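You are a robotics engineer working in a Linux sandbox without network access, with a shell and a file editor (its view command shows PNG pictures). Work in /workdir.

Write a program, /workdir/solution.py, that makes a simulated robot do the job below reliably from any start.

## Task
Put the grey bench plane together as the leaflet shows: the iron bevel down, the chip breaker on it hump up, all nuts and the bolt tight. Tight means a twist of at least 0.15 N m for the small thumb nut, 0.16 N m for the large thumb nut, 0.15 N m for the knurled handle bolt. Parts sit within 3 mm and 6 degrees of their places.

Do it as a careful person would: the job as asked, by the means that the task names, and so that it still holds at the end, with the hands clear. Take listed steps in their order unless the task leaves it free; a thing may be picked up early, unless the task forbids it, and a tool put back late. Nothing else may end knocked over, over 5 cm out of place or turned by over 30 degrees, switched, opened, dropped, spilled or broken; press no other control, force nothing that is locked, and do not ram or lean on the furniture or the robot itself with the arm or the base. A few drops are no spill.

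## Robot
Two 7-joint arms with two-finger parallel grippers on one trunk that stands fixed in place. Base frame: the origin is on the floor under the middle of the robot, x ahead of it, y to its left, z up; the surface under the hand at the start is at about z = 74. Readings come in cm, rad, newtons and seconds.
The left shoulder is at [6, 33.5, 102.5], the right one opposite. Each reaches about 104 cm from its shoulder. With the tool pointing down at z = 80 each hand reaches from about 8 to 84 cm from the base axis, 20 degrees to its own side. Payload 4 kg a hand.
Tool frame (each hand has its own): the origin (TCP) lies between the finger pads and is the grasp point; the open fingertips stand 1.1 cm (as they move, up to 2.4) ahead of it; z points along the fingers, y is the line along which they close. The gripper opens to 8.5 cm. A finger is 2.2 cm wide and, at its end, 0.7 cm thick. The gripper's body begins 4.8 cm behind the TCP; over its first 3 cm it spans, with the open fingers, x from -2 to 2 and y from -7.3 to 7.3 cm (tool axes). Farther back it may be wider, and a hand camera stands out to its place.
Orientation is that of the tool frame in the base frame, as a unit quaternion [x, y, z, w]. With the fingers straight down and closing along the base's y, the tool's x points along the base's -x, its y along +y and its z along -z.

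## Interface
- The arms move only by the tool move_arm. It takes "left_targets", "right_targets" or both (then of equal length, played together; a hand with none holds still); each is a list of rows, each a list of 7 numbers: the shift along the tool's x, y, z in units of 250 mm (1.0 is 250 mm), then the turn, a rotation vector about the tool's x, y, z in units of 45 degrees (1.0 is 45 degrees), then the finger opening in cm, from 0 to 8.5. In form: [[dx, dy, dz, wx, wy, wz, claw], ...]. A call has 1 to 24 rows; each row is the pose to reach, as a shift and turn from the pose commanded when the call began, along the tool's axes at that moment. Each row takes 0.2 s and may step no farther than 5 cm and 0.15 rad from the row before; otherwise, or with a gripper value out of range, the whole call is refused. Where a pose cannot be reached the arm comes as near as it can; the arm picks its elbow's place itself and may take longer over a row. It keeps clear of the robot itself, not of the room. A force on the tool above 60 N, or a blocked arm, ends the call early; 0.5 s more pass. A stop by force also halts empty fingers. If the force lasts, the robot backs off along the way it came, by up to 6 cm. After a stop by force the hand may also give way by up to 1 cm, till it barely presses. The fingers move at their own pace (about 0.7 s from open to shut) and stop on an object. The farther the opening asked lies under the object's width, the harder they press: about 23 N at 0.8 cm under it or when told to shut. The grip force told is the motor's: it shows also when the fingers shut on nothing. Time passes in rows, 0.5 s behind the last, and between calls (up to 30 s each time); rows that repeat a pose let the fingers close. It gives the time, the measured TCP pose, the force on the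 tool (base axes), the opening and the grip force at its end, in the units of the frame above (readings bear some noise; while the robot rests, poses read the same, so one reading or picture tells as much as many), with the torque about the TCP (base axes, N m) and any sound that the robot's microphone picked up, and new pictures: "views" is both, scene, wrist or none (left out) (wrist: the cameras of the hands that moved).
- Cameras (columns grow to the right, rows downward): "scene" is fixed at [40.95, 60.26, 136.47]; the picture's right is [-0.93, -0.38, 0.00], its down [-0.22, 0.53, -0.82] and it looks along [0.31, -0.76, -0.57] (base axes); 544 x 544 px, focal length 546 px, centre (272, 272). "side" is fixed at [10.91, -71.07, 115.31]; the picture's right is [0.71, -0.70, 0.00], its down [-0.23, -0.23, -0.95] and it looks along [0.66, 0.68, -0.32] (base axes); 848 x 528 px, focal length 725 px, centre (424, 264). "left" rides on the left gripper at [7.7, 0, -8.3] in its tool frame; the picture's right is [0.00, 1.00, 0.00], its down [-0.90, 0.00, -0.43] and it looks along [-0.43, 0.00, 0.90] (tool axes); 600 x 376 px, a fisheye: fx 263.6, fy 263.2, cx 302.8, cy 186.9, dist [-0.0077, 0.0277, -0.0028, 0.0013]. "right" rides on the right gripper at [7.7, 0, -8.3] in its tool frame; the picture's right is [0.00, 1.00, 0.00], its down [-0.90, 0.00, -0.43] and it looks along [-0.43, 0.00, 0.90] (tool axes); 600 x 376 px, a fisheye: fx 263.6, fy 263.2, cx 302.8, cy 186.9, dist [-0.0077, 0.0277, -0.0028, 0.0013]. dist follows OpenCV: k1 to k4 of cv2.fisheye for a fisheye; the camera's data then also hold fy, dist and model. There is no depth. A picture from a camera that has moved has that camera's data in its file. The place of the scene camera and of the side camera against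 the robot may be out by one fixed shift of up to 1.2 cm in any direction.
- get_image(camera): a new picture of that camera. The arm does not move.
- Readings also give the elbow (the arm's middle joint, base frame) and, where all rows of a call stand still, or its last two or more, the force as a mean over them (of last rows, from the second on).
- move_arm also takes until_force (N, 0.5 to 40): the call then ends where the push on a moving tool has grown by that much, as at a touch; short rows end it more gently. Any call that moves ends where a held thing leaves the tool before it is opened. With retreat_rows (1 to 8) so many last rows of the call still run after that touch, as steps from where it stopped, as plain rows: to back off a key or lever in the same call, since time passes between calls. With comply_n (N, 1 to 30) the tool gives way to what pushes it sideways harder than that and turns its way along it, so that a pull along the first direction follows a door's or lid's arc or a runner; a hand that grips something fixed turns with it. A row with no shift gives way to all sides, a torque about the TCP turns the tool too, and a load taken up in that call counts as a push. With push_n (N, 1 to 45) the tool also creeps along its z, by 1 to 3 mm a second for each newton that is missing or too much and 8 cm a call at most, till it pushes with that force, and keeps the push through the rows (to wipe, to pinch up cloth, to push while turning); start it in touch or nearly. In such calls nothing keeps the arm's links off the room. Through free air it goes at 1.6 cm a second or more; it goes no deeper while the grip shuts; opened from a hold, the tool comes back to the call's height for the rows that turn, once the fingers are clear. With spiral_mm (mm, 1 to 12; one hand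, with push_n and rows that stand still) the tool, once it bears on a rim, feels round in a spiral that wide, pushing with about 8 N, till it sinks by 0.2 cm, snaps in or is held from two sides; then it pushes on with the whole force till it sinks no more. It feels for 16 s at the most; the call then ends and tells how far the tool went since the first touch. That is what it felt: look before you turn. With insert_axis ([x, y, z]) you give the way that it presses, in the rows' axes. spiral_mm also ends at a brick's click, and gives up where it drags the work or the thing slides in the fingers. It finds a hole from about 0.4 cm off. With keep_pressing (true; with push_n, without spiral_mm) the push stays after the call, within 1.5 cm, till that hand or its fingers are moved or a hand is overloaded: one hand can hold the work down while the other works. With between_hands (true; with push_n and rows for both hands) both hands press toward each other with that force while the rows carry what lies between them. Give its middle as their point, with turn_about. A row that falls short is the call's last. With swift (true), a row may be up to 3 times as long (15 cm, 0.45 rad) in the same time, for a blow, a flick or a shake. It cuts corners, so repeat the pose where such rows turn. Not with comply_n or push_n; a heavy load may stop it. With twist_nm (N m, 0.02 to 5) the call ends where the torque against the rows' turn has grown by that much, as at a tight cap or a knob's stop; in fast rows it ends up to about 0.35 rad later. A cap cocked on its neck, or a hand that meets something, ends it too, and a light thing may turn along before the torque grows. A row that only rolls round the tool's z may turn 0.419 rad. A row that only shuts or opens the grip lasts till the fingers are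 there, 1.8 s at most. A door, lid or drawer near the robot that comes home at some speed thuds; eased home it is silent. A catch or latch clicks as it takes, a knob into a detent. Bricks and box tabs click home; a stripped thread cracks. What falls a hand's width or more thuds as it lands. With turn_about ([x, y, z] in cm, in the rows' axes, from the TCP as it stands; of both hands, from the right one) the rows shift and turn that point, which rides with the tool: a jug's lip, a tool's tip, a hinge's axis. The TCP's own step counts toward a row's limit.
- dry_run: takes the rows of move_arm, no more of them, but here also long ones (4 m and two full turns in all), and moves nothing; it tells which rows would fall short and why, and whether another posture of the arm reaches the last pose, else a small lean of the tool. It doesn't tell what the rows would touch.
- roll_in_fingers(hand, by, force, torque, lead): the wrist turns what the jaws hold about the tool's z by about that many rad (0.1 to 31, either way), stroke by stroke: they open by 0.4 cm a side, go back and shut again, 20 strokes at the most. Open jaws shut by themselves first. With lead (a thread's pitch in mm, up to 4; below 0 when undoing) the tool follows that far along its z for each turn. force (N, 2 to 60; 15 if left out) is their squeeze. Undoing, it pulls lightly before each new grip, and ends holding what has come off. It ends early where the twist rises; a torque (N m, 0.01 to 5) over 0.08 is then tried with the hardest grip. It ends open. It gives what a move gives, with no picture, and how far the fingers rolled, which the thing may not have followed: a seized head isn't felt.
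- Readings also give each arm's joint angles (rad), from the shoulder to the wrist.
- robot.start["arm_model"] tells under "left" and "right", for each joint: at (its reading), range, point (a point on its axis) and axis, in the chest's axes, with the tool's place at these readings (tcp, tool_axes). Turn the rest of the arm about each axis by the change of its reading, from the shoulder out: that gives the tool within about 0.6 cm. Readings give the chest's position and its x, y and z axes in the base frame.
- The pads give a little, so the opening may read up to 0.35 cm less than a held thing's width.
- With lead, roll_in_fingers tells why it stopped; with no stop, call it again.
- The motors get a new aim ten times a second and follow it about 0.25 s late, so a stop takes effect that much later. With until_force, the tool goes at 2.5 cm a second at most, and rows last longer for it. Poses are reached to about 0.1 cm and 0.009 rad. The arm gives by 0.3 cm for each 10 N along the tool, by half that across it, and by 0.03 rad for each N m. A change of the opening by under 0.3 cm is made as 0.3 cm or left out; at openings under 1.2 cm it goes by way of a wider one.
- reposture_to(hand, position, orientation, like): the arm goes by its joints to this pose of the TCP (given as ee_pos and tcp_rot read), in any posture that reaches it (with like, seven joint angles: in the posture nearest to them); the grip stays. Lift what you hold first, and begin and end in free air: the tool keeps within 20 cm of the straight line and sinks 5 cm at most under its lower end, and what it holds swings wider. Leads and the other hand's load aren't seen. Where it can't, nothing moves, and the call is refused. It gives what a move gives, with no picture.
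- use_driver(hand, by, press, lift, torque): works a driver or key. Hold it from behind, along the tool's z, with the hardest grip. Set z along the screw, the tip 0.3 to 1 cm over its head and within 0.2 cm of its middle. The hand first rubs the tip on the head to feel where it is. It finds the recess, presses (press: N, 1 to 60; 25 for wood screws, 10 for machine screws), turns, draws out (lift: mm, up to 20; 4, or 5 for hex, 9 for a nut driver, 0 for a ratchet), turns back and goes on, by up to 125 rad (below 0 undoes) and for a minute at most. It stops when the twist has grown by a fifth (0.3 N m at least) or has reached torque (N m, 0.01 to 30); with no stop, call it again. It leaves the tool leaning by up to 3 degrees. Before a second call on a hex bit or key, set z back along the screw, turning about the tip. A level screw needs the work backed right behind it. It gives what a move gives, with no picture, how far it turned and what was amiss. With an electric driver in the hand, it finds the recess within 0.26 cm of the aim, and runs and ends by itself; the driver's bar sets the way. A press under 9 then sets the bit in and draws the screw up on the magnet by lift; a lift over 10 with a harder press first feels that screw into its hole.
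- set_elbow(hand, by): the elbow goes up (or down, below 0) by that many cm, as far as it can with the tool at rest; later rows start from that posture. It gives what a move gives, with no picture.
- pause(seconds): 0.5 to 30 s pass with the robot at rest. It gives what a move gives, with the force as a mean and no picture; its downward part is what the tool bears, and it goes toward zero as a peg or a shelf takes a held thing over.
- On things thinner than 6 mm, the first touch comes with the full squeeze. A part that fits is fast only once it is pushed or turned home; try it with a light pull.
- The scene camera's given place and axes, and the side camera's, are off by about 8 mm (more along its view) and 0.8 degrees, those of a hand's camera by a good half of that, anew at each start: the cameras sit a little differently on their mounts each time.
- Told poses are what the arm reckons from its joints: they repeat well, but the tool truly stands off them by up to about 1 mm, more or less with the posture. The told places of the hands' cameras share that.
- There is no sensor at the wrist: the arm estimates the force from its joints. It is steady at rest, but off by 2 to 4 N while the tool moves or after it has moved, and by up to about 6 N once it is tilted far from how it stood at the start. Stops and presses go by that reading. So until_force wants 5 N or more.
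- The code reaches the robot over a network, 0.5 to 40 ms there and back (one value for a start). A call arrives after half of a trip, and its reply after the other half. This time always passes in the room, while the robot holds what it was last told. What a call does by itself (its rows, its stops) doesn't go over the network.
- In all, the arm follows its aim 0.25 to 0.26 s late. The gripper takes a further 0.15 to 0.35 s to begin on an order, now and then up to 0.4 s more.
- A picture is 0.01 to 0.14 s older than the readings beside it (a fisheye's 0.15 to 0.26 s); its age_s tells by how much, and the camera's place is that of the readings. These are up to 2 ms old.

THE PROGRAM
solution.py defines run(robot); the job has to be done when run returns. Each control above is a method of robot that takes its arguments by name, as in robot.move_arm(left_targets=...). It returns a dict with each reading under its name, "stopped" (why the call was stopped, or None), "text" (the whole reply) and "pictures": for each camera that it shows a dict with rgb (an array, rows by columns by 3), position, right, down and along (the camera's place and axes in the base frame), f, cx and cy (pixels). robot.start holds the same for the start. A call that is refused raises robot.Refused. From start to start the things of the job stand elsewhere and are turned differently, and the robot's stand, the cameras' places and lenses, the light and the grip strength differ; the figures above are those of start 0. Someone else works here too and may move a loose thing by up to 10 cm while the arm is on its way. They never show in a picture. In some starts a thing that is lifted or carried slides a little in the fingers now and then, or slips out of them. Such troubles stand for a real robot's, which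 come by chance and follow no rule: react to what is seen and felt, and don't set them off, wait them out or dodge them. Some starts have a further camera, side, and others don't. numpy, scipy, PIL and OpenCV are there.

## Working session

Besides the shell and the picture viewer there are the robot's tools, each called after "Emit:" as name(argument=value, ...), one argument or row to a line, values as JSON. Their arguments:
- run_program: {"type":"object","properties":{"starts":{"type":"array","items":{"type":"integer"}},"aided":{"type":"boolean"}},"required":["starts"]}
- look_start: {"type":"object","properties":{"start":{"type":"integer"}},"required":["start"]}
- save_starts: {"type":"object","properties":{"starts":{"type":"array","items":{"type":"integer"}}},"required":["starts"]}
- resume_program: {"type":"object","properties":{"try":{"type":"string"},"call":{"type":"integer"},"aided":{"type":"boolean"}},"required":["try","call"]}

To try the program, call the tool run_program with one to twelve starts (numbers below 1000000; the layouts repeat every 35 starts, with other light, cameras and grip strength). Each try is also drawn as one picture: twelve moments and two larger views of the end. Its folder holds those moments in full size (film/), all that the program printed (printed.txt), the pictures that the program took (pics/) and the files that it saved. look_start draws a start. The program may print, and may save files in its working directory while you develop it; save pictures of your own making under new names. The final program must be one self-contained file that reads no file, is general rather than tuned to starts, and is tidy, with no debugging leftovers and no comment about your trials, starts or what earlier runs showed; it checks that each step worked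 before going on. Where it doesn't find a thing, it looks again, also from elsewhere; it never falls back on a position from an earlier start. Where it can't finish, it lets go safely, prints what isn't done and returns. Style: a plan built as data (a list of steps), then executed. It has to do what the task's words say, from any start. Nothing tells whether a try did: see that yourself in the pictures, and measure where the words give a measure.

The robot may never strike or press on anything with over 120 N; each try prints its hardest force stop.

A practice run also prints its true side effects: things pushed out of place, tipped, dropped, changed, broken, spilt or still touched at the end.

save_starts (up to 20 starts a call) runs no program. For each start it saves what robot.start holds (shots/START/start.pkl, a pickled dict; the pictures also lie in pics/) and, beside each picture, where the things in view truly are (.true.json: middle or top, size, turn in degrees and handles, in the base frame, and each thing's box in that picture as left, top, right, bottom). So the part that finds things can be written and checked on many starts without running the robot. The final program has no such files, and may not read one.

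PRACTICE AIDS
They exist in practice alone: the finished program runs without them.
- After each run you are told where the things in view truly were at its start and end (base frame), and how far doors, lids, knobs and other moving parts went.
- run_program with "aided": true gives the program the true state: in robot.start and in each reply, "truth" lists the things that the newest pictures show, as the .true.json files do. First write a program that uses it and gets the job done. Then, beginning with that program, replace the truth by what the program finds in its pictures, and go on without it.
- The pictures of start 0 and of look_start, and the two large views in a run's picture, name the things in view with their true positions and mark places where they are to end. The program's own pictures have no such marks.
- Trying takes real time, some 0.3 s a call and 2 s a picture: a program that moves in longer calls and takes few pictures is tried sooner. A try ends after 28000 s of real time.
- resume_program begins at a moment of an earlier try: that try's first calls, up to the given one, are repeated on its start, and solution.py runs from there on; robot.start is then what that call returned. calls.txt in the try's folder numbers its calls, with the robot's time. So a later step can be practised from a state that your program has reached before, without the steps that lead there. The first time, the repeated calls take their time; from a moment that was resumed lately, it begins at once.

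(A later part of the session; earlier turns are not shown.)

```bash
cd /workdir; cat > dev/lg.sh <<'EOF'
#!/bin/bash
# lg.sh run from to [cut]: log of steps from..to, shortened
awk -v a=$2 -v b=$3 '/^== /{s=$2} s>=a&&s<=b' /workdir/runs/$1/log.txt | sed -E 's/stopped in row ([0-9]+) \([a-z ]*\): the force on the tool changed.*/STOP\1/; s/-0\.0\b/0/g; s/-?0\.00\b/0/g; s/\b0\./\./g; s/ +/ /g; s/\[ /[/g; s/ \]/]/g' | cut -c1-${4:-170}
EOF
chmod +x dev/lg.sh; dev/lg.sh 026_start11 1 7 | grep -v -E "locate|grab|prospects" | head -90
```

```text
== 1 stand the body within reach t=114 call=58 real=309
== 2 seat the frog t=114 call=58 real=311
 route left g0 .99*.29 of .29 False
 164s v21 frog load .06 [-.10 .06 .03|.1 .2 0] s=.81 err [-.02 .07 -.09] tilt 45 yaw -90.0
 172s v23 frog load .01 [-.09 .07 .03|.1 .1 -.1] s=.78 err [-.03 .09 -.15] tilt 45 yaw -90.0
 172s v23 body plane s=.81 [55.43 11.91 73.99|0 -.1 -90.5] err [-.07 .02 -.] tilt 0 yaw -91.0
 178s v24 frog load .05 [-.05 .04 .02|.1 .1 -.2] s=.62 err [-.09 .11 -.12] tilt 45 yaw -91.0
 178s v24 body plane s=.81 [55.43 11.90 73.99|-.1 -.1 -90.5] err [-.06 .01 -.] tilt 0 yaw -91.0
 178s hover [.01 .05 .01|.4 -.2 -.3] F [.8 .7 -1.1] gap 5.21 37.0
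 184s lower -.08 [0 .02 -.06|.1 -.2 -.2] F [.4 -1.7 3.5] gap 5.21 36.1
 188s v25 body plane s=.78 [55.43 11.91 73.99|-.1 -.1 -90.5] err [-.07 .02 -.] tilt 0 yaw -91.0
 188s v25 frog inspect [.06 -.02 .01|.1 -.3 -.5] s=.52 err [-.04 .06 -.03] tilt 45 yaw -91.0
== 3 start a small thumb nut on the frog's stud t=188 call=88 real=389
 route left g0 .89*.88 of .79 False
 207s v28 frog nut load .04 [-.02 -.03 -.01|.0 -.3 .0] s=.72 err [-.09 -.01 -.01] tilt 0 yaw 31.0
 218s v30 frog nut load .05 [-.02 .03 -.01|.0 -.3 0] s=.77 err [-.1 .02 .05] tilt 1 yaw -70.0
 218s v30 body plane s=.80 [55.44 11.94 74.00|0 -.1 -90.5] err [-.07 .04 .01] tilt 0 yaw -91.0
 224s v31 frog nut load 0 [-.02 .03 -.01|.1 -.4 0] s=.75 err [-.07 .09 -.04] tilt 1 yaw -70.0
 224s v31 body plane s=.79 [55.44 11.94 74.01|0 -.2 -90.5] err [-.07 .05 .02] tilt 0 yaw -91.0
 224s hover [.07 -.02 .04|-.3 -.3 .0] F [.8 -.4 .5] gap 2.04 37.2
 228s lower -.03 [.05 .04 .73|-.1 -.4 35.1] F [.7 1.1 2.2] gap 2.04 36.8 STOP8
 231s catch None rise 0 [.03 .04 .72|-.3 -.3 -5.0] F [2. -2.9 -5.6] gap 2.04 36.5
 237s v32 body plane s=.75 [55.46 11.90 73.99|0 0 -90.4] err [-.04 .01 .] tilt 0 yaw -91.0
 237s v32 frog nut inspect [-.08 .02 .50|0 -.8 .0] s=.76 err [-.04 .1 -.28] tilt 0 yaw -111.0
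== 4 tighten the frog's nut t=237 call=123 real=462
 242s v33 body plane s=.76 [55.49 11.91 73.99|0 .0 -90.6] err [-. .01 .] tilt 0 yaw -91.0
 242s v33 frog nut inspect [-.08 -.03 .53|.3 -.4 .0] s=.79 err [-.07 .09 -.25] tilt 0 yaw -111.0
 roll -.20 .75 height .53
 408s wrench .096 of .208 n 14 sd .07 .08 F [-2.6 -1.1 1.8] gap 2.08 36.9
 414s v34 body plane s=.75 [55.48 11.90 74.02|0 .0 -90.8] err [-.02 . .03] tilt 0 yaw -91.0
 414s v34 frog nut inspect [.01 -.01 .15|.0 .4 0] s=.73 err [.02 -.01 .09] tilt 0 yaw 152.0
Trying to tighten the frog's nut: it is not tight yet.
== 4 tighten the frog's nut t=414 call=181 real=671
 420s v35 body plane s=.74 [55.47 11.91 74.01|0 .0 -90.8] err [-.03 .01 .02] tilt 0 yaw -91.0
 420s v35 frog nut inspect [0 -.01 .13|.0 .4 0] s=.72 err [.01 -. .06] tilt 0 yaw 152.0
 roll -.20 .75 height .13
 519s wrench .176 of .206 n 14 sd .07 .09 F [2.2 .4 .3] gap 2.04 36.5
 526s v36 body plane s=.78 [55.49 11.92 74.00|0 .0 -90.9] err [-.01 .02 .01] tilt 0 yaw -91.0
 526s v36 frog nut inspect [.01 -.02 .11|0 .1 .0] s=.77 err [.01 .01 .03] tilt 0 yaw 136.0
== 5 set the handle on its pins t=526 call=232 real=802
 route right g0 .99*.85 of .97 False
 545s v39 handle load .10 [-.08 -.02 0|.3 -.4 0] s=.69 err [-.16 -.01 .] tilt 0 yaw 3.0
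 554s v41 handle load .12 [-.04 -.05 0|.3 .4 -.1] s=.68 err [.1 .07 .] tilt 0 yaw -91.0
 554s v41 body plane s=.88 [55.55 11.88 74.00|.0 0 -90.7] err [.04 -.02 .01] tilt 0 yaw -91.0
 559s v42 handle load .05 [0 -.04 0|-.1 .2 -.1] s=.68 err [.01 .05 -.01] tilt 0 yaw -91.0
 559s v42 body plane s=.88 [55.54 11.87 73.99|0 0 -90.7] err [.04 -.02 -.] tilt 0 yaw -91.0
 559s hover [.05 -.03 0|-.2 .2 -.1] F [-.4 .3 -.7] gap 2.39 36.9
 565s lower .03 [-.13 .01 .03|-.2 .0 -.1] F [-1.7 2.1 3.5] gap 2.39 37.1
 570s v43 body plane s=.89 [55.57 11.84 73.98|0 0 -90.7] err [.07 -.06 -.01] tilt 0 yaw -91.0
 570s v43 handle inspect [-.07 -.05 .20|-.4 -.1 -.3] s=.68 err [.03 -.13 .18] tilt 0 yaw -91.0
== 6 start the bolt through the handle t=570 call=263 real=861
 route right g0 1.00*.62 of .62 False
 585s v46 bolt load .03 [-.05 -.01 .01|-.2 -.2 0] s=.62 err [-.03 .02 .] tilt 0 yaw -90.0
 596s v48 bolt load .10 [-.11 -.06 .01|-.2 -.3 .0] s=.84 err [.02 -.18 -.03] tilt 0 yaw 19.0
 596s v48 body plane [10.51 .03 .50|0 .0 0] s=.84 [55.46 11.81 73.93|-.2 .0 -90.7] err [-.03 -.09 -.06] tilt 0 yaw -91.0
 603s v49 bolt load .03 [-.11 -.04 .01|-.3 -.3 .0] s=.85 err [.1 -.13 .04] tilt 0 yaw 19.0
 603s v49 body plane [10.52 .04 .50|0 .0 .0] s=.86 [55.48 11.80 73.90|-.2 0 -90.8] err [-.01 -.09 -.09] tilt 0 yaw -91.0
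 603s hover [.05 -.03 .03|-.3 0 0] F [.2 .7 -1.3] gap 2.12 36.9
 608s lower 11.37 [-.05 .04 11.82|-.1 .3 -145.0] F [-.5 -.1 -.9] gap 2.12 36.6 STOP5
 616s lower -.01 [.09 -.03 .44|0 -.2 -145.0] F [.2 .4 .2] gap 2.12 37.0 STOP6
 619s catch None rise 0 [.18 -.18 .44|-.7 .8 175.3] F [-1.5 .4 -6.4] gap 2.12 37.1
 623s v50 body plane s=.91 [55.54 11.90 74.01|0 .0 -90.7] err [.05 . .02] tilt 0 yaw -91.0
 623s v50 bolt inspect [.02 -.01 .26|.2 .6 .0] s=.73 err [.04 -.01 -.13] tilt 0 yaw -20.0
== 7 tighten the handle bolt t=623 call=303 real=932
 628s v51 body plane s=.90 [55.51 11.93 73.89|0 -.2 -90.4] err [.01 .04 -.1] tilt 0 yaw -91.0
 628s v51 bolt inspect [.01 -.01 .29|.4 .7 0] s=.78 err [.01 .04 -.19] tilt 0 yaw -20.0
 roll -1.15 1.15 height .29
 715s wrench -.009 of .215 n 9 sd .06 .05 F [-2.7 -2.3 .8] gap 2.21 36.4
 722s v52 body plane s=.93 [55.41 11.98 73.92|0 -.2 -90.7] err [-.1 -.01 -.07] tilt 0 yaw -91.0
 722s v52 bolt inspect [.01 0 .13|.1 .6 0] s=.81 err [-.01 . -.04] tilt 0 yaw -72.0
Trying to tighten the handle bolt: it is not tight yet.
== 7 tighten the handle bolt t=722 call=343 real=1066
 725s v53 body plane s=.90 [55.40 11.99 73.91|0 -.1 -90.7] err [-.11 -.01 -.08] tilt 0 yaw -91.0
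 725s v53 bolt inspect [.01 -.01 .15|.1 .5 0] s=.74 err [-.01 .01 -.02] tilt 0 yaw -72.0
 roll -1.15 1.15 height .15
 794s wrench .234 of .218 n 9 sd .05 .10 F [-1.6 -5.8 1.1] gap 2.16 36.4
 800s v54 body plane s=.92 [55.23 12.03 73.92|0 -.1 -91.8] err [-.07 .03 -.07] tilt 0 yaw -92.0
 800s v54 bolt inspect [.01 0 .09|.0 .5 0] s=.75 err [-.06 .06 .03] tilt 0 yaw -16.0
```

```bash
cd /workdir; dev/lg.sh 026_start11 8 16 125 | grep -v -E "locate|grab|prospects|hover" | sed -E 's/tilt.*//; s/(s=[.0-9]+) \[[^]]*\]/\1/' | awk '!/body plane/ || (++n % 3==1)' | head -100
```

```text
== 8 lay the iron on the frog, bevel down t=800 call=380 real=1181
 route left g0 .91*.48 of .44 False
 drift right [1.274 .017 1.377 .02 -.05 .002 .113] [.672 .051 1.377 1.78 -.04 1.349 .019]
 821s v57 iron load .06 [0 .04 0|0 .2 0] s=.81 err [-.02 .02 .05] 
 830s v59 iron load .07 [-.07 .04 0|0 .6 .0] s=.71 err [-.05 .06 -.15] 
 830s v59 body plane [3.65 0 .50|.0 0 -.1] s=.89 err [-.02 .12 -.01] 
 836s v60 iron load .06 [-.03 .05 0|0 -.1 .0] s=.84 err [-.1 .04 -.07] 
 844s lower .33 [-.03 -.01 .33|0 -.1 -.2] F [2.2 .2 -.5] gap 5.08 36.9 STOP22
 847s v61 iron inspect [-.02 -.02 -.01|.0 .1 .0] s=.76 err [-.09 .06 -.12] 
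== 9 lay the chip breaker on the iron, hump up t=847 call=411 real=1253
 route left g0 .91*.40 of .37 False
 861s v64 breaker load .05 [-.03 .04 -.03|.0 -.2 .2] s=.71 err [-.1 .05 .] 
 871s v66 breaker load .07 [-.09 .02 -.03|.0 -.1 .3] s=.75 err [-.03 .13 -.1] 
 871s v66 body plane s=.82 err [-.03 .27 .04] 
 876s v67 breaker load .06 [-.15 .02 -.03|.0 .1 .3] s=.63 err [-.05 .19 -.07] 
 886s lower .15 [.01 .02 .15|.2 -.1 0] F [1.8 .2 1.9] gap 5.08 36.1 STOP19
 889s v68 breaker inspect [-.03 -.01 .01|.0 .4 .0] s=.69 err [-.05 .1 -.04] 
== 10 lay the lever cap on the chip breaker t=889 call=442 real=1316
 route left g1 .97*.18 of .18 False
 906s v71 cap load .03 [.04 -.01 -.03|0 -.1 -.1] s=.73 err [.02 .01 .09] 
 915s v73 cap load .11 [.10 -.05 -.04|0 .4 0] s=.56 err [-.03 .11 .07] 
 915s v73 body plane s=.64 err [. .11 -.01] 
 SLID? .68 .14
 920s v74 cap load .14 [.17 -.03 -.25|-.1 -.9 -.1] s=.71 err [.01 .16 .07] 
 924s v75 cap load .02 [.19 -.03 -.25|-.1 -.9 -.1] s=.72 err [.02 .26 .09] 
 930s lower .34 [-.08 .01 .34|0 -.2 0] F [3. 2.3 .2] gap 2.48 36.4 STOP18
 934s v76 body plane s=.79 err [-. .05 -.06] 
 934s v76 cap inspect [-.02 .02 .09|-.2 -.3 .1] s=.83 err [-.06 -.1 .06] 
== 11 start the large thumb nut t=934 call=475 real=1397
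 route left g0 .96*.34 of .32 False
 953s v79 large nut load .05 [.08 -.03 .07|.0 -.8 0] s=.76 err [-.08 -.07 .] 
 961s v81 large nut load .03 [.08 -.05 .08|.1 -.9 0] s=.77 err [-.13 -.05 -.05] 
 966s v82 large nut load .02 [.08 -.06 .08|.0 -.6 0] s=.73 err [-.07 .05 -.06] 
 972s lower -.02 [.04 -.04 .73|.1 .1 139.9] F [1.5 2.7 3.6] gap 3.19 36.9
 975s catch None rise .01 [0 .20 .70|.9 -.7 100.8] F [4.7 -2.1 -.9] gap 3.19 36.8
 980s v83 body plane s=.76 err [-.09 .03 -.09] 
 980s v83 large nut inspect [.05 -.08 .45|.3 .1 -.1] s=.50 err [-.18 -.25 -.33] 
== 12 tighten the large thumb nut t=980 call=510 real=1477
 986s v84 large nut inspect [.06 -.04 .62|-.4 .1 0] s=.62 err [-.12 -.14 -.21] 
 roll -1.15 0 height .62
 1129s wrench .292 of .311 n 8 sd .05 .13 F [6.8 -2.9 -1.1] gap 3.15 36.3
 1135s v85 large nut inspect [.02 0 .13|-.4 .1 0] s=.60 err [-.06 .08 -.08] 
== 13 put the ring on the front stud t=1135 call=552 real=1772
 route left g0 .96*.18 of .17 False
 1153s v88 ring load .02 [.09 -.02 .07|.0 -.2 .0] s=.73 err [-.08 -.02 -.01] 
 1161s v90 ring load .05 [.04 .02 .08|.0 .3 .0] s=.74 err [-.13 .03 -.07] 
 1161s v90 body plane s=.80 err [-.13 .01 -.01] 
 1165s v91 ring load .03 [.07 .04 .08|0 .3 .0] s=.67 err [-.05 -.05 -.07] 
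 1172s lower .02 [.08 .05 .02|-.2 -.1 89.8] F [.8 1.1 5.3] gap 3.19 37.2
 1178s v92 ring inspect [.04 .04 -.02|-.5 .1 .0] s=.88 err [-.1 .04 -.08] 
== 14 put the knob on the ring t=1178 call=581 real=1833
 route right g1 .95*.45 of .87 ('[42.00 0 74.00|.0 0 .0]', False)
 1206s v95 knob load .03 [-.11 .02 .02|-.1 .6 .0] s=.84 err [-.02 -.15 .08] 
 1212s v96 knob load .05 [-.06 -.01 .01|-.1 .4 .1] s=.92 err [-.01 -.11 .08] 
 1215s put down [.02 .02 -.20|.0 -.1 -.1] F [-.4 .7 6.1] gap 3.23 36.8
 route left g0 1.00*.92 of .92 False
 drift right [1.752 -.26 1.569 .021 .225 .021 -.235] [1.124 -.222 1.569 1.808 .218 1.342 -.307]
 1241s v99 knob load .04 [-.08 .02 .04|-.1 0 0] s=.80 err [-.12 .09 .03] 
 1250s v101 knob load .03 [-.05 .02 .04|-.1 -.1 0] s=.85 err [-.03 .01 -.01] 
 1250s v101 body plane s=.81 err [-.12 .01 -.03] 
 1255s v102 knob load .03 [-.07 .01 .04|-.1 -.3 0] s=.85 err [-.14 -.01 .] 
 1264s lower .10 [-.06 .02 .10|.1 -.4 90.2] F [1.7 -.5 1.4] gap 3.23 36.9 STOP21
 1267s v103 knob inspect [-.03 0 -.10|.2 -.4 -.1] s=.63 err [-.16 .03 -.13] 
== 15 start a small thumb nut on the knob's stud t=1267 call=632 real=1952
 route left g0 1.00*.90 of .90 False
 1284s v106 knob nut load .02 [0 0 .02|0 .2 .0] s=.80 err [-.11 .04 -.01] 
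 1292s v108 knob nut load .02 [-.02 0 .03|0 .1 .0] s=.80 err [-.14 -.02 .02] 
 1292s v108 body plane s=.77 err [-.12 .01 .01] 
 1297s v109 knob nut load .01 [-.03 0 .03|0 .3 0] s=.63 err [-.13 .01 .01] 
 1302s lower -.05 [.03 .01 .65|.1 .5 110.1] F [1.7 .8 2.1] gap 2.08 36.9 STOP6
 1305s catch None rise 0 [-.04 0 .64|-.1 .3 69.8] F [-.3 2.1 -4.9] gap 2.08 36.5
 1310s v110 knob nut inspect [-.04 -.06 .47|.5 -.5 .0] s=.74 err [-.13 .03 -.18] 
== 16 tighten the knob's nut t=1310 call=665 real=2024
 1314s v111 body plane s=.85 err [-.13 -.01 -.02] 
 1314s v111 knob nut inspect [0 -.07 .50|.6 -.1 0] s=.74 err [-.14 -.03 -.14] 
 roll -1.15 1.15 height .50
 1422s wrench .002 of .212 n 9 sd .07 .09 F [3. 3.5 1.3] gap 2.08 36.6
 1428s v112 knob nut inspect [-.02 -.01 .01|.0 0 0] s=.76 err [-.1 .01 -.05] 
Trying to tighten the knob's nut: it is not tight yet.
== 16 tighten the knob's nut t=1428 call=711 real=2266
 1431s v113 knob nut inspect [-.01 0 .02|.1 .0 .0] s=.72 err [-.1 -. -.05] 
 roll -1.15 1.15 height .02
 1482s wrench .160 of .204 n 9 sd .11 .07 F [4.6 1.7 1.6] gap 2.08 36.7
 1488s v114 body plane s=.86 err [-.04 .04 -.04] 
 1488s v114 knob nut inspect [0 0 -.02|-.1 -.1 .0] s=.74 err [-.09 .01 -.08] 
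```

```bash
cd /workdir && dev/lg.sh 026_start5 4 7 135 | grep -v -E "locate|grab|prospects" | sed -E 's/yaw.*//; s/(s=[.0-9]+) \[[^]]*\]/\1/' | head -44; head -30 runs/026_start7/log.txt | grep -E "prospects|route" | cut -c1-150
```

```text
== 4 tighten the frog's nut t=227 call=126 real=453
 232s v33 body plane s=.91 err [-.03 -.06 -.01] tilt 0 
 232s v33 frog nut inspect [-.08 -.02 .58|.0 -.5 .0] s=.86 err [-.05 .1 -.21] tilt 0 
 roll -.20 .75 height .58
 406s wrench .144 of .197 n 14 sd .05 .08 F [1.3 -1.4 .4] gap 2.03 34.9
 413s v34 body plane s=.88 err [-.04 -.03 .01] tilt 0 
 413s v34 frog nut inspect [-.01 0 .13|.0 .0 .0] s=.81 err [-.05 -.06 .05] tilt 0 
== 5 set the handle on its pins t=413 call=185 real=665
 route right g1 1.00*.69 of .98 False
 431s v37 handle load .05 [-.14 -.01 -.03|-.2 1.0 .1] s=.77 err [-.1 -.04 -.01] tilt 1 
 SLID? .75 .30
 439s v39 handle load .30 [-.09 -.02 .31|0 2.6 .1] s=.79 err [-.06 .03 .09] tilt 0 
 439s v39 body plane s=.75 err [-.07 -.04 -.02] tilt 0 
 446s v40 handle load .05 [-.13 0 .31|.0 2.6 .2] s=.73 err [-.1 -.02 .05] tilt 1 
 446s v40 body plane s=.77 err [-.06 -.05 -.01] tilt 0 
 446s hover [.02 -.03 0|-.3 .1 .1] F [1.5 1.5 -.3] gap 2.41 34.9
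 449s lower 1.04 [.06 -.03 1.04|.1 -.1 .1] F [.8 1.5 1.] gap 2.41 34.7 STOP7
 450s lower 1.04 [.06 -.02 1.04|.1 -.1 .1] F [.7 1.4 1.6] gap 2.41 35.1 STOP4
 456s SPIRAL .11 [.01 .03 .11|1.2 -.4 .1] F [1.9 .4 1.9] gap 2.41 34.6 the right tool went since the first touch: [-.12, .15, -.94] sto
 457s lower .11 [0 .03 .11|1.2 -.4 .0] F [1.5 .2 1.9] gap 2.41 34.6 STOP3
 460s v41 body plane s=.86 err [-.05 -.03 -.] tilt 0 
 460s v41 handle inspect [-.03 -.01 -.07|0 .2 .4] s=.82 err [-.09 -.15 -.09] tilt 0 
== 6 start the bolt through the handle t=460 call=219 real=732
 find .79 .37 [68.44 12.55 87.92|20.1 156.1 15.7]
 find 1.33 .89 [65.88 -28.55 74.60|.0 .0 -.3]
 route right g0 1.00*.63 of .62 False
 574s v59 bolt load .02 [-.09 .01 .09|.0 .3 .0] s=.60 err [-.1 . -.01] tilt 0 
 SLID? .19 .12
 582s v61 bolt load .12 [-.24 .05 .35|0 3.6 0] s=.23 err [-1.28 .42 -.23] tilt 14 
 582s v61 body plane [10.51 -.02 .50|.0 0 .1] s=.75 err [-.11 -.06 -.] tilt 0 
 SLID? .39 .05
 586s v62 bolt load .05 [-.30 .05 .41|.0 4.4 0] s=.39 err [-1.23 .51 -.29] tilt 13 
 586s v62 body plane [10.49 -.02 .50|0 0 .3] s=.77 err [-.11 -.06 -.03] tilt 0 
 586s hover [.19 -.08 -.05|-.2 -1.0 .0] F [1.5 .5 .8] gap 2.29 34.4
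 596s lower .03 [.01 .10 .48|.0 -.2 155.1] F [.7 -.3 3.9] gap 2.29 35.0
 599s catch None rise .08 [.16 -.07 .28|-.3 0 115.0] F [-1.5 . -.7] gap 2.15 34.3
 603s v63 body plane s=.86 err [-.15 -.09 -.1] tilt 0 
 603s v63 bolt inspect [.02 0 .52|.3 .7 0] s=.58 err [-.87 .07 -.17] tilt 7 
== 7 tighten the handle bolt t=603 call=301 real=905
 606s v64 body plane s=.82 err [-.11 -.08 -.08] tilt 0 
 606s v64 bolt inspect [.02 0 .54|.4 .7 0] s=.68 err [-.85 .07 -.15] tilt 7 
 roll -1.15 1.15 height .54
 722s wrench .060 of .204 n 9 sd .06 .07 F [3.7 -3.8 .9] gap 2.12 34.8
 728s v65 body plane s=.81 err [-.07 -.06 -.06] tilt 0 
   prospects [50.74 17.50 73.95|0.0 0.0 -90.3] [0.97 1.   0.69 1.   0.32 0.25 0.4  1.   0.99 0.7  1.  ]
   prospects [53.46 11.06 74.00|-0.0 -0.0 -120.0] [0.97 1.   0.68 1.   0.6  0.59 0.63 1.   1.   0.7  1.  ]
   prospects [50.72 12.45 74.00|-0.0 -0.0 -105.0] [0.97 1.   0.68 1.   0.49 0.46 0.53 1.   1.   0.7  1.  ]
   prospects [48.00 12.41 74.00|-0.0 -0.0 -90.0] [0.98 1.   0.69 1.   0.   0.   0.24 1.   1.   0.7  1.  ]
   prospects [51.28 15.45 74.00|-0.0 -0.0 -75.0] [0.98 1.   0.69 1.   0.   0.   0.   1.   1.   0.7  1.  ]
   prospects [53.04 15.56 74.00|-0.0 -0.0 -60.0] [0.99 1.   0.69 0.75 0.   0.   0.   1.   1.   0.7  1.  ]
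   prospects [56.27 11.23 74.00|-0.0 -0.0 -45.0] [0.99 1.   0.69 0.16 0.07 0.03 0.04 0.   1.   0.84 1.  ]
   prospects [57.94 6.96 74.00|-0.0 -0.0 -30.0] [1.   1.   0.14 0.   0.19 0.19 0.19 0.7  1.   1.   1.  ]
   prospects [59.55 5.72 74.00|-0.0 -0.0 -15.0] [1.   1.   0.   0.   0.18 0.18 0.19 0.7  1.   1.   1.  ]
   prospects [58.09 4.50 74.00|0.0 -0.0 0.0] [0.99 1.   0.   0.   0.13 0.12 0.15 0.74 1.   1.   1.  ]
   route right g0 0.53*0.00 of 0.00 False
   prospects [50.74 17.50 73.95|0.0 0.0 -90.3] [0.97 1.   0.69 1.   0.32 0.25 0.4  1.   0.99 0.7  1.  ]
```

```bash
cd /workdir && wc -l src/*.py && cat build.sh
```

```text
   75 src/a_geometry.py
  150 src/b_shapes.py
  173 src/c_models.py
  240 src/d_vision.py
  160 src/e_motion.py
  269 src/f_search.py
  358 src/g_bench.py
  339 src/h_job.py
   67 src/z_dev.py
 1831 total
#!/bin/bash
# build.sh            -> development solution.py (log.txt, pictures, watchdog)
# build.sh state.pkl  -> the same, resuming from a saved step
# build.sh final      -> the finished program
cd /workdir
if [ "$1" = final ]; then cat src/[a-y]_*.py | grep -v '# DEV$' > solution.py
else cat src/[a-z]_*.py > solution.py
  [ -n "$1" ] && python3 -c "import zlib;print('BLOB=',repr(zlib.compress(open('$1','rb').read())))" >> solution.py
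  [ -n "$2" ] && cat $2 >> solution.py
fi
python3 -m py_compile solution.py && wc -l solution.py
```

```bash
cd /workdir && cat src/h_job.py
```

```text
# ---------------------------------------------------------------- assembly

@dataclass
class Seat:
    """Where a part belongs on its base."""

    kind: Kind
    base: str
    place: np.ndarray
    entry: float  # how far above its place it first meets its stud, pins or hole
    thread: float = 0.0  # how far above its place its thread takes


SEATS = {
    "frog": Seat(FROG, "body", shift(3.6, 0, SOLE), 4.1),
    "frog nut": Seat(SMALL_NUT, "body", shift(3.6, 0, 1.22), 0.88, 0.76),
    "handle": Seat(HANDLE, "body", shift(10.6, 0, SOLE), 0.9),
    "bolt": Seat(BOLT, "handle", shift(z=-0.4), 11.78, 0.45),
    "iron": Seat(IRON, "frog", BED, 2.15),
    "breaker": Seat(BREAKER, "frog", BED @ shift(z=0.26), 1.89),
    "cap": Seat(CAP, "frog", BED @ shift(z=0.44), 1.71),
    "large nut": Seat(LARGE_NUT, "frog", BED @ shift(z=1.28), 0.87, 0.75),
    "ring": Seat(RING, "body", shift(-12.21, 0, SOLE), 6.72),
    "knob": Seat(KNOB, "body", shift(-12.21, 0, 1.3), 5.92),
    "knob nut": Seat(SMALL_NUT, "body", shift(-12.21, 0, 6.5), 0.72, 0.7),
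}


class Assembler(Handler):
    """Puts the plane together."""

    LEAD = 0.125  # cm that a thread advances in a turn
    FRICTION = 0.55  # force at which the pads slip, over their squeeze
    CREEP = 0.0013  # N m of twist that a thread gains in a second under slipping pads
    FIRST_TURN = 0.7
    NUDGES = [(0, 0), (0.15, 0), (-0.15, 0), (0, 0.15), (0, -0.15), (0.3, 0), (-0.3, 0)]

    def __init__(self, robot):
        super().__init__(robot, {"body": BODY, **{name: seat.kind for name, seat in SEATS.items()}})

    def pose_of(self, seat):
        return self.parts[seat.base].pose @ seat.place

    def prospects(self, pose):
        """How well the arms could bring the parts to their seats with the body at a pose."""
        fixtures, merits = cKDTree(self.fixtures), []
        for name, seat in SEATS.items():
            part, grasp = self.parts[name], seat.kind.grasps[0]
            goal = (pose @ SEATS[seat.base].place if seat.base in SEATS else pose) @ seat.place
            merits.append(max(
                self.best_hold(arm, grasp, part, goal, fixtures)[0]
                * (1 if self.best_hold(arm, grasp, part, part.pose, fixtures)[0]
                   else 0.2 if seat.kind.perch else 0.7) for arm in self.arms))
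        print("   prospects", dev_pose(pose), np.round(merits, 2))  # DEV
        return 0.7 * min(merits) + 0.3 * np.mean(merits)

    def arrange(self):
        """Move the body if the arms could not work well on it where it stands."""
        if self.body.lost:
            self.search(self.body)
        present = 0 if self.body.carrier else self.prospects(self.body.pose)
        if present < 0.5:
            places = list(self.free_places(self.body, BODY.rests[0], range(-120, 1, 15)))
            merits = [self.prospects(place) for place in places]
            if max(merits, default=0) > present + 0.1:
                place = places[np.argmax(merits)]
                self.put_down(self.fetch(self.body, place), place)

    def locate_plane(self, views, seat):
        """Fit the plane to close views of a seat."""
        body, base, known = self.body, self.parts[seat.base], self.known()
        marks = [part for part in known
                 if body in part.lineage() and (part is base or part.shape in (BODY, FROG))]
        flat = shift(*body.pose[:2, 3], BENCH) @ turn(Z * np.arctan2(*body.pose[1::-1, 0]))
        freedom = {body: (shift(*self.pose_of(seat)[:3, 3]), NUDGED)}
        if base is not body and not any(part.carrier is base for part in known):
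            freedom[base] = base.pose, PINNED
        for base.place, body.place, reaches in [(base.place, flat, FINE), (base.place, flat, COARSE)]:
            fit(views, marks, freedom, reaches, known)
            dev_check("plane " + (dev_pose(base.place) if len(freedom) > 1 else ""), body, edge_support(views, body, known), views, marks)  # DEV
            if edge_support(views, body, known) > 0.5:
                return
        body.pose, body.lost = flat, True
        raise Trouble("the plane is not where it was")

    def align(self, arm, seat):
        """Bring the load just over its seat, by eye."""
        part = arm.load
        twin = inverse(self.pose_of(seat)) @ self.best_twin(arm, arm.grasp, part, self.pose_of(seat))
        above = shift(z=seat.entry + 0.7) @ turn(Z * bool(seat.thread) * self.FIRST_TURN / 2) @ twin

        def hover():
            return self.pose_of(seat) @ above @ inverse(part.place)

        views = [self.look_from(arm, hover() @ shift(0, aside, -1.5)) for aside in (6.5, -6.5)]
        self.locate_load(views[-1])
        self.locate_plane(views, seat)
        self.travel(arm, hover() @ shift(z=-1.5))
        for _ in range(3):
            arm.settle(hover())
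            views.append(arm.look())
            self.locate_load(views[-1])
            self.locate_plane(views, seat)
            dev_say(arm, "hover " + dev_pose(inverse(self.pose_of(seat) @ above) @ part.pose))  # DEV
            if arm.is_at(hover(), 0.2, 0.03):
                break
        arm.settle(hover())

    def lower(self, arm, seat):
        """Feed the load down to its place or its thread, feeling round for the way if it sticks."""
        pose = self.pose_of(seat)
        axis, spirals = pose[:3, 2], 0

        def way_left():
            return (inverse(pose) @ arm.load.pose)[2] @ [*seat.kind.middle, 1] - (
                seat.kind.middle[2] + seat.thread)

        goal = shift(*-axis * (way_left() + 0.3)) @ arm.aim
        for _ in range(10):
            before = way_left()
            arm.line(goal, np.clip(before / 20, 0.15, 0.4), until_force=6)
            dev_say(arm, f"lower {way_left():.2f} " + dev_pose(inverse(pose) @ arm.load.pose))  # DEV
            if way_left() < 0.3 + 0.7 * arm.grasp.overhang + 0.2 * seat.thread:
                return
            if before - way_left() < 0.15:
                spirals += 1
                if spirals > 2:
                    break
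                arm.follow([arm.aim], push_n=8, spiral_mm=1 + 2 * spirals,
                           insert_axis=(-axis @ arm.aim[:3, :3]).tolist())
                dev_say(arm, f"SPIRAL {way_left():.2f} " + dev_pose(inverse(pose) @ arm.load.pose))  # DEV
                arm.aim = arm.pose
                goal = shift(*-axis * (way_left() + 0.3)) @ arm.aim
        raise Trouble("it does not go down on its seat")

    def catch_thread(self, arm, seat):
        """Turn the load on the mouth of its thread until a pull no longer lifts it."""
        axis, landed = self.pose_of(seat)[:3, 2], arm.pose
        for nudge in [None, *self.NUDGES]:
            if nudge:
                arm.slide(0.4 * axis, 0.1, until_force=8)
                arm.settle(shift(*0.6 * axis) @ landed @ shift(*nudge))
                arm.slide(-1.0 * axis, 0.15, until_force=6)
            arm.slide(-0.15 * axis, touching=True)
            arm.follow([about(arm.load.middle, -axis * angle) @ arm.aim
                        for angle in np.linspace(0, self.FIRST_TURN, 7)[1:]], touching=True)
            pressed = arm.pose
            arm.slide(0.42 * axis, touching=True)
            dev_say(arm, f"catch {nudge} rise {(arm.pose - pressed)[:3, 3] @ axis:.2f} " + dev_pose(inverse(self.pose_of(seat)) @ arm.load.pose))  # DEV
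            if (arm.pose - pressed)[:3, 3] @ axis < 0.12:
                arm.slide(-0.2 * axis, touching=True)
                return
        raise Trouble("the thread does not take")

    def inspect(self, arm, name):
        """Look whether a part is on its seat, and return its height above its place."""
        part, seat = self.parts[name], SEATS[name]
        part.ride_on(self.parts[seat.base])
        part.lost, views, vantage = False, [], arm.aim
        for aside in (0, 6, -6):
            views.append(self.look_from(arm, vantage @ shift(0, aside, -abs(aside) / 2)))
            self.locate_plane(views, seat)
            pose = self.pose_of(seat)
            trials = [(pose @ shift(z=z), pose, SEATED, FINE) for z in sorted({0, seat.thread})]
            support = best_fit(views, part, trials, self.known())
            error = inverse(pose) @ part.pose
            dev_check("inspect " + dev_pose(error), part, support, views)  # DEV
            if (support > 0.4 and norm(error[:2, 3]) < 0.3 and error[2, 3] < seat.thread + 0.45
                    and norm(rotvec_of(error)) < 6 * DEG):
                part.place = seat.place @ shift(*error[:2, 3], error[2, 3] * bool(seat.thread))
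                return error[2, 3]
        part.pose, part.lost = pose, True
        part.ride_on(None)
        raise Trouble("it is not on its seat")

    def put_on(self, name):
        part, seat = self.parts[name], SEATS[name]
        if self.body.lost:
            self.search(self.body)
        if self.body in part.lineage():
            self.inspect(self.stand_over(name)[0], name)
            return
        arm = self.fetch(part, self.pose_of(seat))
        self.align(arm, seat)
        hover = arm.aim
        try:
            self.lower(arm, seat)
            if seat.thread:
                self.catch_thread(arm, seat)
            arm.let_go(self.parts[seat.base])
        except Trouble:
            arm.line(hover @ shift(z=-1.5), 0.5, until_force=15)
            if arm.load:
                raise
        self.inspect(arm, name)

    def stand_over(self, name):
        """Bring a hand over a seated part; return its arm and the part's twin that it suits."""
        part, pose = self.parts[name], self.pose_of(SEATS[name])
        grasp = part.shape.grasps[0]
        arm = max(self.arms, key=lambda arm: self.best_hold(arm, grasp, part, pose)[0]
                  / (30 + norm((arm.pose - pose)[:3, 3])))
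        twin = self.best_twin(arm, grasp, part, pose)
        arm.claw = grasp.width + 0.9
        self.travel(arm, twin @ grasp.tool @ self.STANDOFF)
        return arm, inverse(pose) @ twin

    def free_roll(self, arm, part, tool):
        """How far the open hand can roll back and forth round a part."""
        points = self.obstacles(part)
        points = points[apply(inverse(tool), points)[:, 2] < fingertip(arm.gap) + 0.1]

        def free(angle):
            rolled = tool @ turn(Z * angle)
            return arm.ease(rolled) > 0 and clearance(rolled, arm.gap, points) > 0.2

        return [[0, *itertools.takewhile(free, way * np.arange(0.05, 1.16, 0.05))][-1]
                for way in (-1, 1)]

    def wind(self, arm, width, arc, turns):
        """Run a part down its thread by quick strokes with a light squeeze."""
        back = [arm.aim @ turn(-Z * angle) for angle in np.linspace(0, arc, int(arc / 0.4) + 2)]
        claws = [width + 0.7] * len(back) + [width - 0.55] * len(back)
        strokes = 12 // len(back)
        for _ in range(int(2 * np.pi * turns / (arc * strokes)) + 1):
            if not arm.follow((back + back[::-1]) * strokes, claws * strokes, touching=True):
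                dev_say(arm, "WIND STOPPED")  # DEV
                break

    def wrench(self, arm, width, arc, twist):
        """Turn slowly with slipping pads until a twist has built up; whether the part resists."""
        arm.grip(0)
        claw, slipping = 0, self.FRICTION * arm.squeeze * width / 200
        if slipping > 2 * twist:
            claw, slipping = width - 0.55, 0.55 * slipping
        seconds = np.clip((1.3 * twist - slipping) / self.CREEP, 20, 100)
        end, stops, idle, loaded = arm.aim, np.linspace(-arc, 0, int(arc / 0.15) + 2), [], []
        while 2.5 * len(loaded) < seconds:
            for angle in stops[::-1]:
                arm.follow([end @ turn(Z * angle)], [width + 0.7], touching=True)
                idle.append(arm.torque @ end[:3, 2])
            arm.grip(claw)
            for angles in np.linspace(stops[:-1], stops[1:], 11)[1:].T:
                arm.follow([end @ turn(Z * angle) for angle in angles], touching=True)
                loaded.append(arm.torque @ end[:3, 2])
        dev_say(arm, f"wrench {np.mean(idle) - np.mean(loaded[2:]):.3f} of {slipping:.3f} n {len(loaded)} sd {np.std(idle):.2f} {np.std(loaded):.2f}")  # DEV
        return np.mean(idle) - np.mean(loaded[2:]) > 0.5 * slipping

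    def tighten(self, name, twist):
        part, seat = self.parts[name], SEATS[name]
        if part.lost or self.body.lost or self.body not in part.lineage():
            self.put_on(name)
        arm, twin = self.stand_over(name)
        height, grasp = self.inspect(arm, name), seat.kind.grasps[0]
        tool = self.pose_of(seat) @ twin @ grasp.tool
        back, forth = self.free_roll(arm, part, tool)
        print(f"   roll {back:.2f} {forth:.2f} height {height:.2f}")  # DEV
        if forth - back < 0.2:
            raise Trouble("there is no room to turn it")
        self.reach_in(arm, tool)
        arm.settle(tool @ turn(Z * forth))
        self.wind(arm, grasp.width, forth - back, max(height, 0) / self.LEAD + 0.5)
        resists = self.wrench(arm, grasp.width, min(forth - back, 1.3), twist)
        arm.grip(grasp.width + 0.9)
        arm.line(tool)
        arm.line(tool @ self.STANDOFF, 2.0)
        if self.inspect(arm, name) > 0.2 or not resists:
            raise Trouble("it is not tight yet")

    def withdraw(self):
        """Put down whatever a hand still holds, and take both hands clear."""
        for arm in self.arms:
            if arm.load:
                places = [place for rest in arm.load.shape.rests
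                          for place in self.free_places(arm.load, rest, range(0, 360, 60))]
                self.put_down(arm, max(places, key=lambda place: self.best_hold(
                    arm, arm.grasp, arm.load, place)[0]))
        for arm in self.arms:
            self.travel(arm, arm.home, alone=False)


# -------------------------------------------------------------------- plan

@dataclass
class Step:
    title: str
    action: object
    arguments: tuple = ()


PLAN = [
    Step("look over the bench", Assembler.survey),
    Step("stand the body within reach", Assembler.arrange),
    Step("seat the frog", Assembler.put_on, ("frog",)),
    Step("start a small thumb nut on the frog's stud", Assembler.put_on, ("frog nut",)),
    Step("tighten the frog's nut", Assembler.tighten, ("frog nut", 0.15)),
    Step("set the handle on its pins", Assembler.put_on, ("handle",)),
    Step("start the bolt through the handle", Assembler.put_on, ("bolt",)),
    Step("tighten the handle bolt", Assembler.tighten, ("bolt", 0.15)),
    Step("lay the iron on the frog, bevel down", Assembler.put_on, ("iron",)),
    Step("lay the chip breaker on the iron, hump up", Assembler.put_on, ("breaker",)),
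    Step("lay the lever cap on the chip breaker", Assembler.put_on, ("cap",)),
    Step("start the large thumb nut", Assembler.put_on, ("large nut",)),
    Step("tighten the large thumb nut", Assembler.tighten, ("large nut", 0.16)),
    Step("put the ring on the front stud", Assembler.put_on, ("ring",)),
    Step("put the knob on the ring", Assembler.put_on, ("knob",)),
    Step("start a small thumb nut on the knob's stud", Assembler.put_on, ("knob nut",)),
    Step("tighten the knob's nut", Assembler.tighten, ("knob nut", 0.15)),
]
WITHDRAW = Step("take the hands clear", Assembler.withdraw)
ATTEMPTS = 6


def carry_out(step, assembler, robot):
    """Try a step until its checks pass; False if they never do."""
    for _ in range(ATTEMPTS):
        try:
            dev_step(step, assembler)  # DEV
            step.action(assembler, *step.arguments)
            return True
        except (Trouble, robot.Refused) as trouble:
            print(f"Trying to {step.title}: {trouble}.")
    return False


def run(robot):
    assembler = Assembler(robot)
    left = list(PLAN)
    dev_restore(assembler, left)  # DEV
    while left and carry_out(left[0], assembler, robot):
        left.pop(0)
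    if not carry_out(WITHDRAW, assembler, robot):
        left.append(WITHDRAW)
    for step in left:
        print(f"Not done: {step.title}.")
    if not left:
        print("The plane is together.")
```

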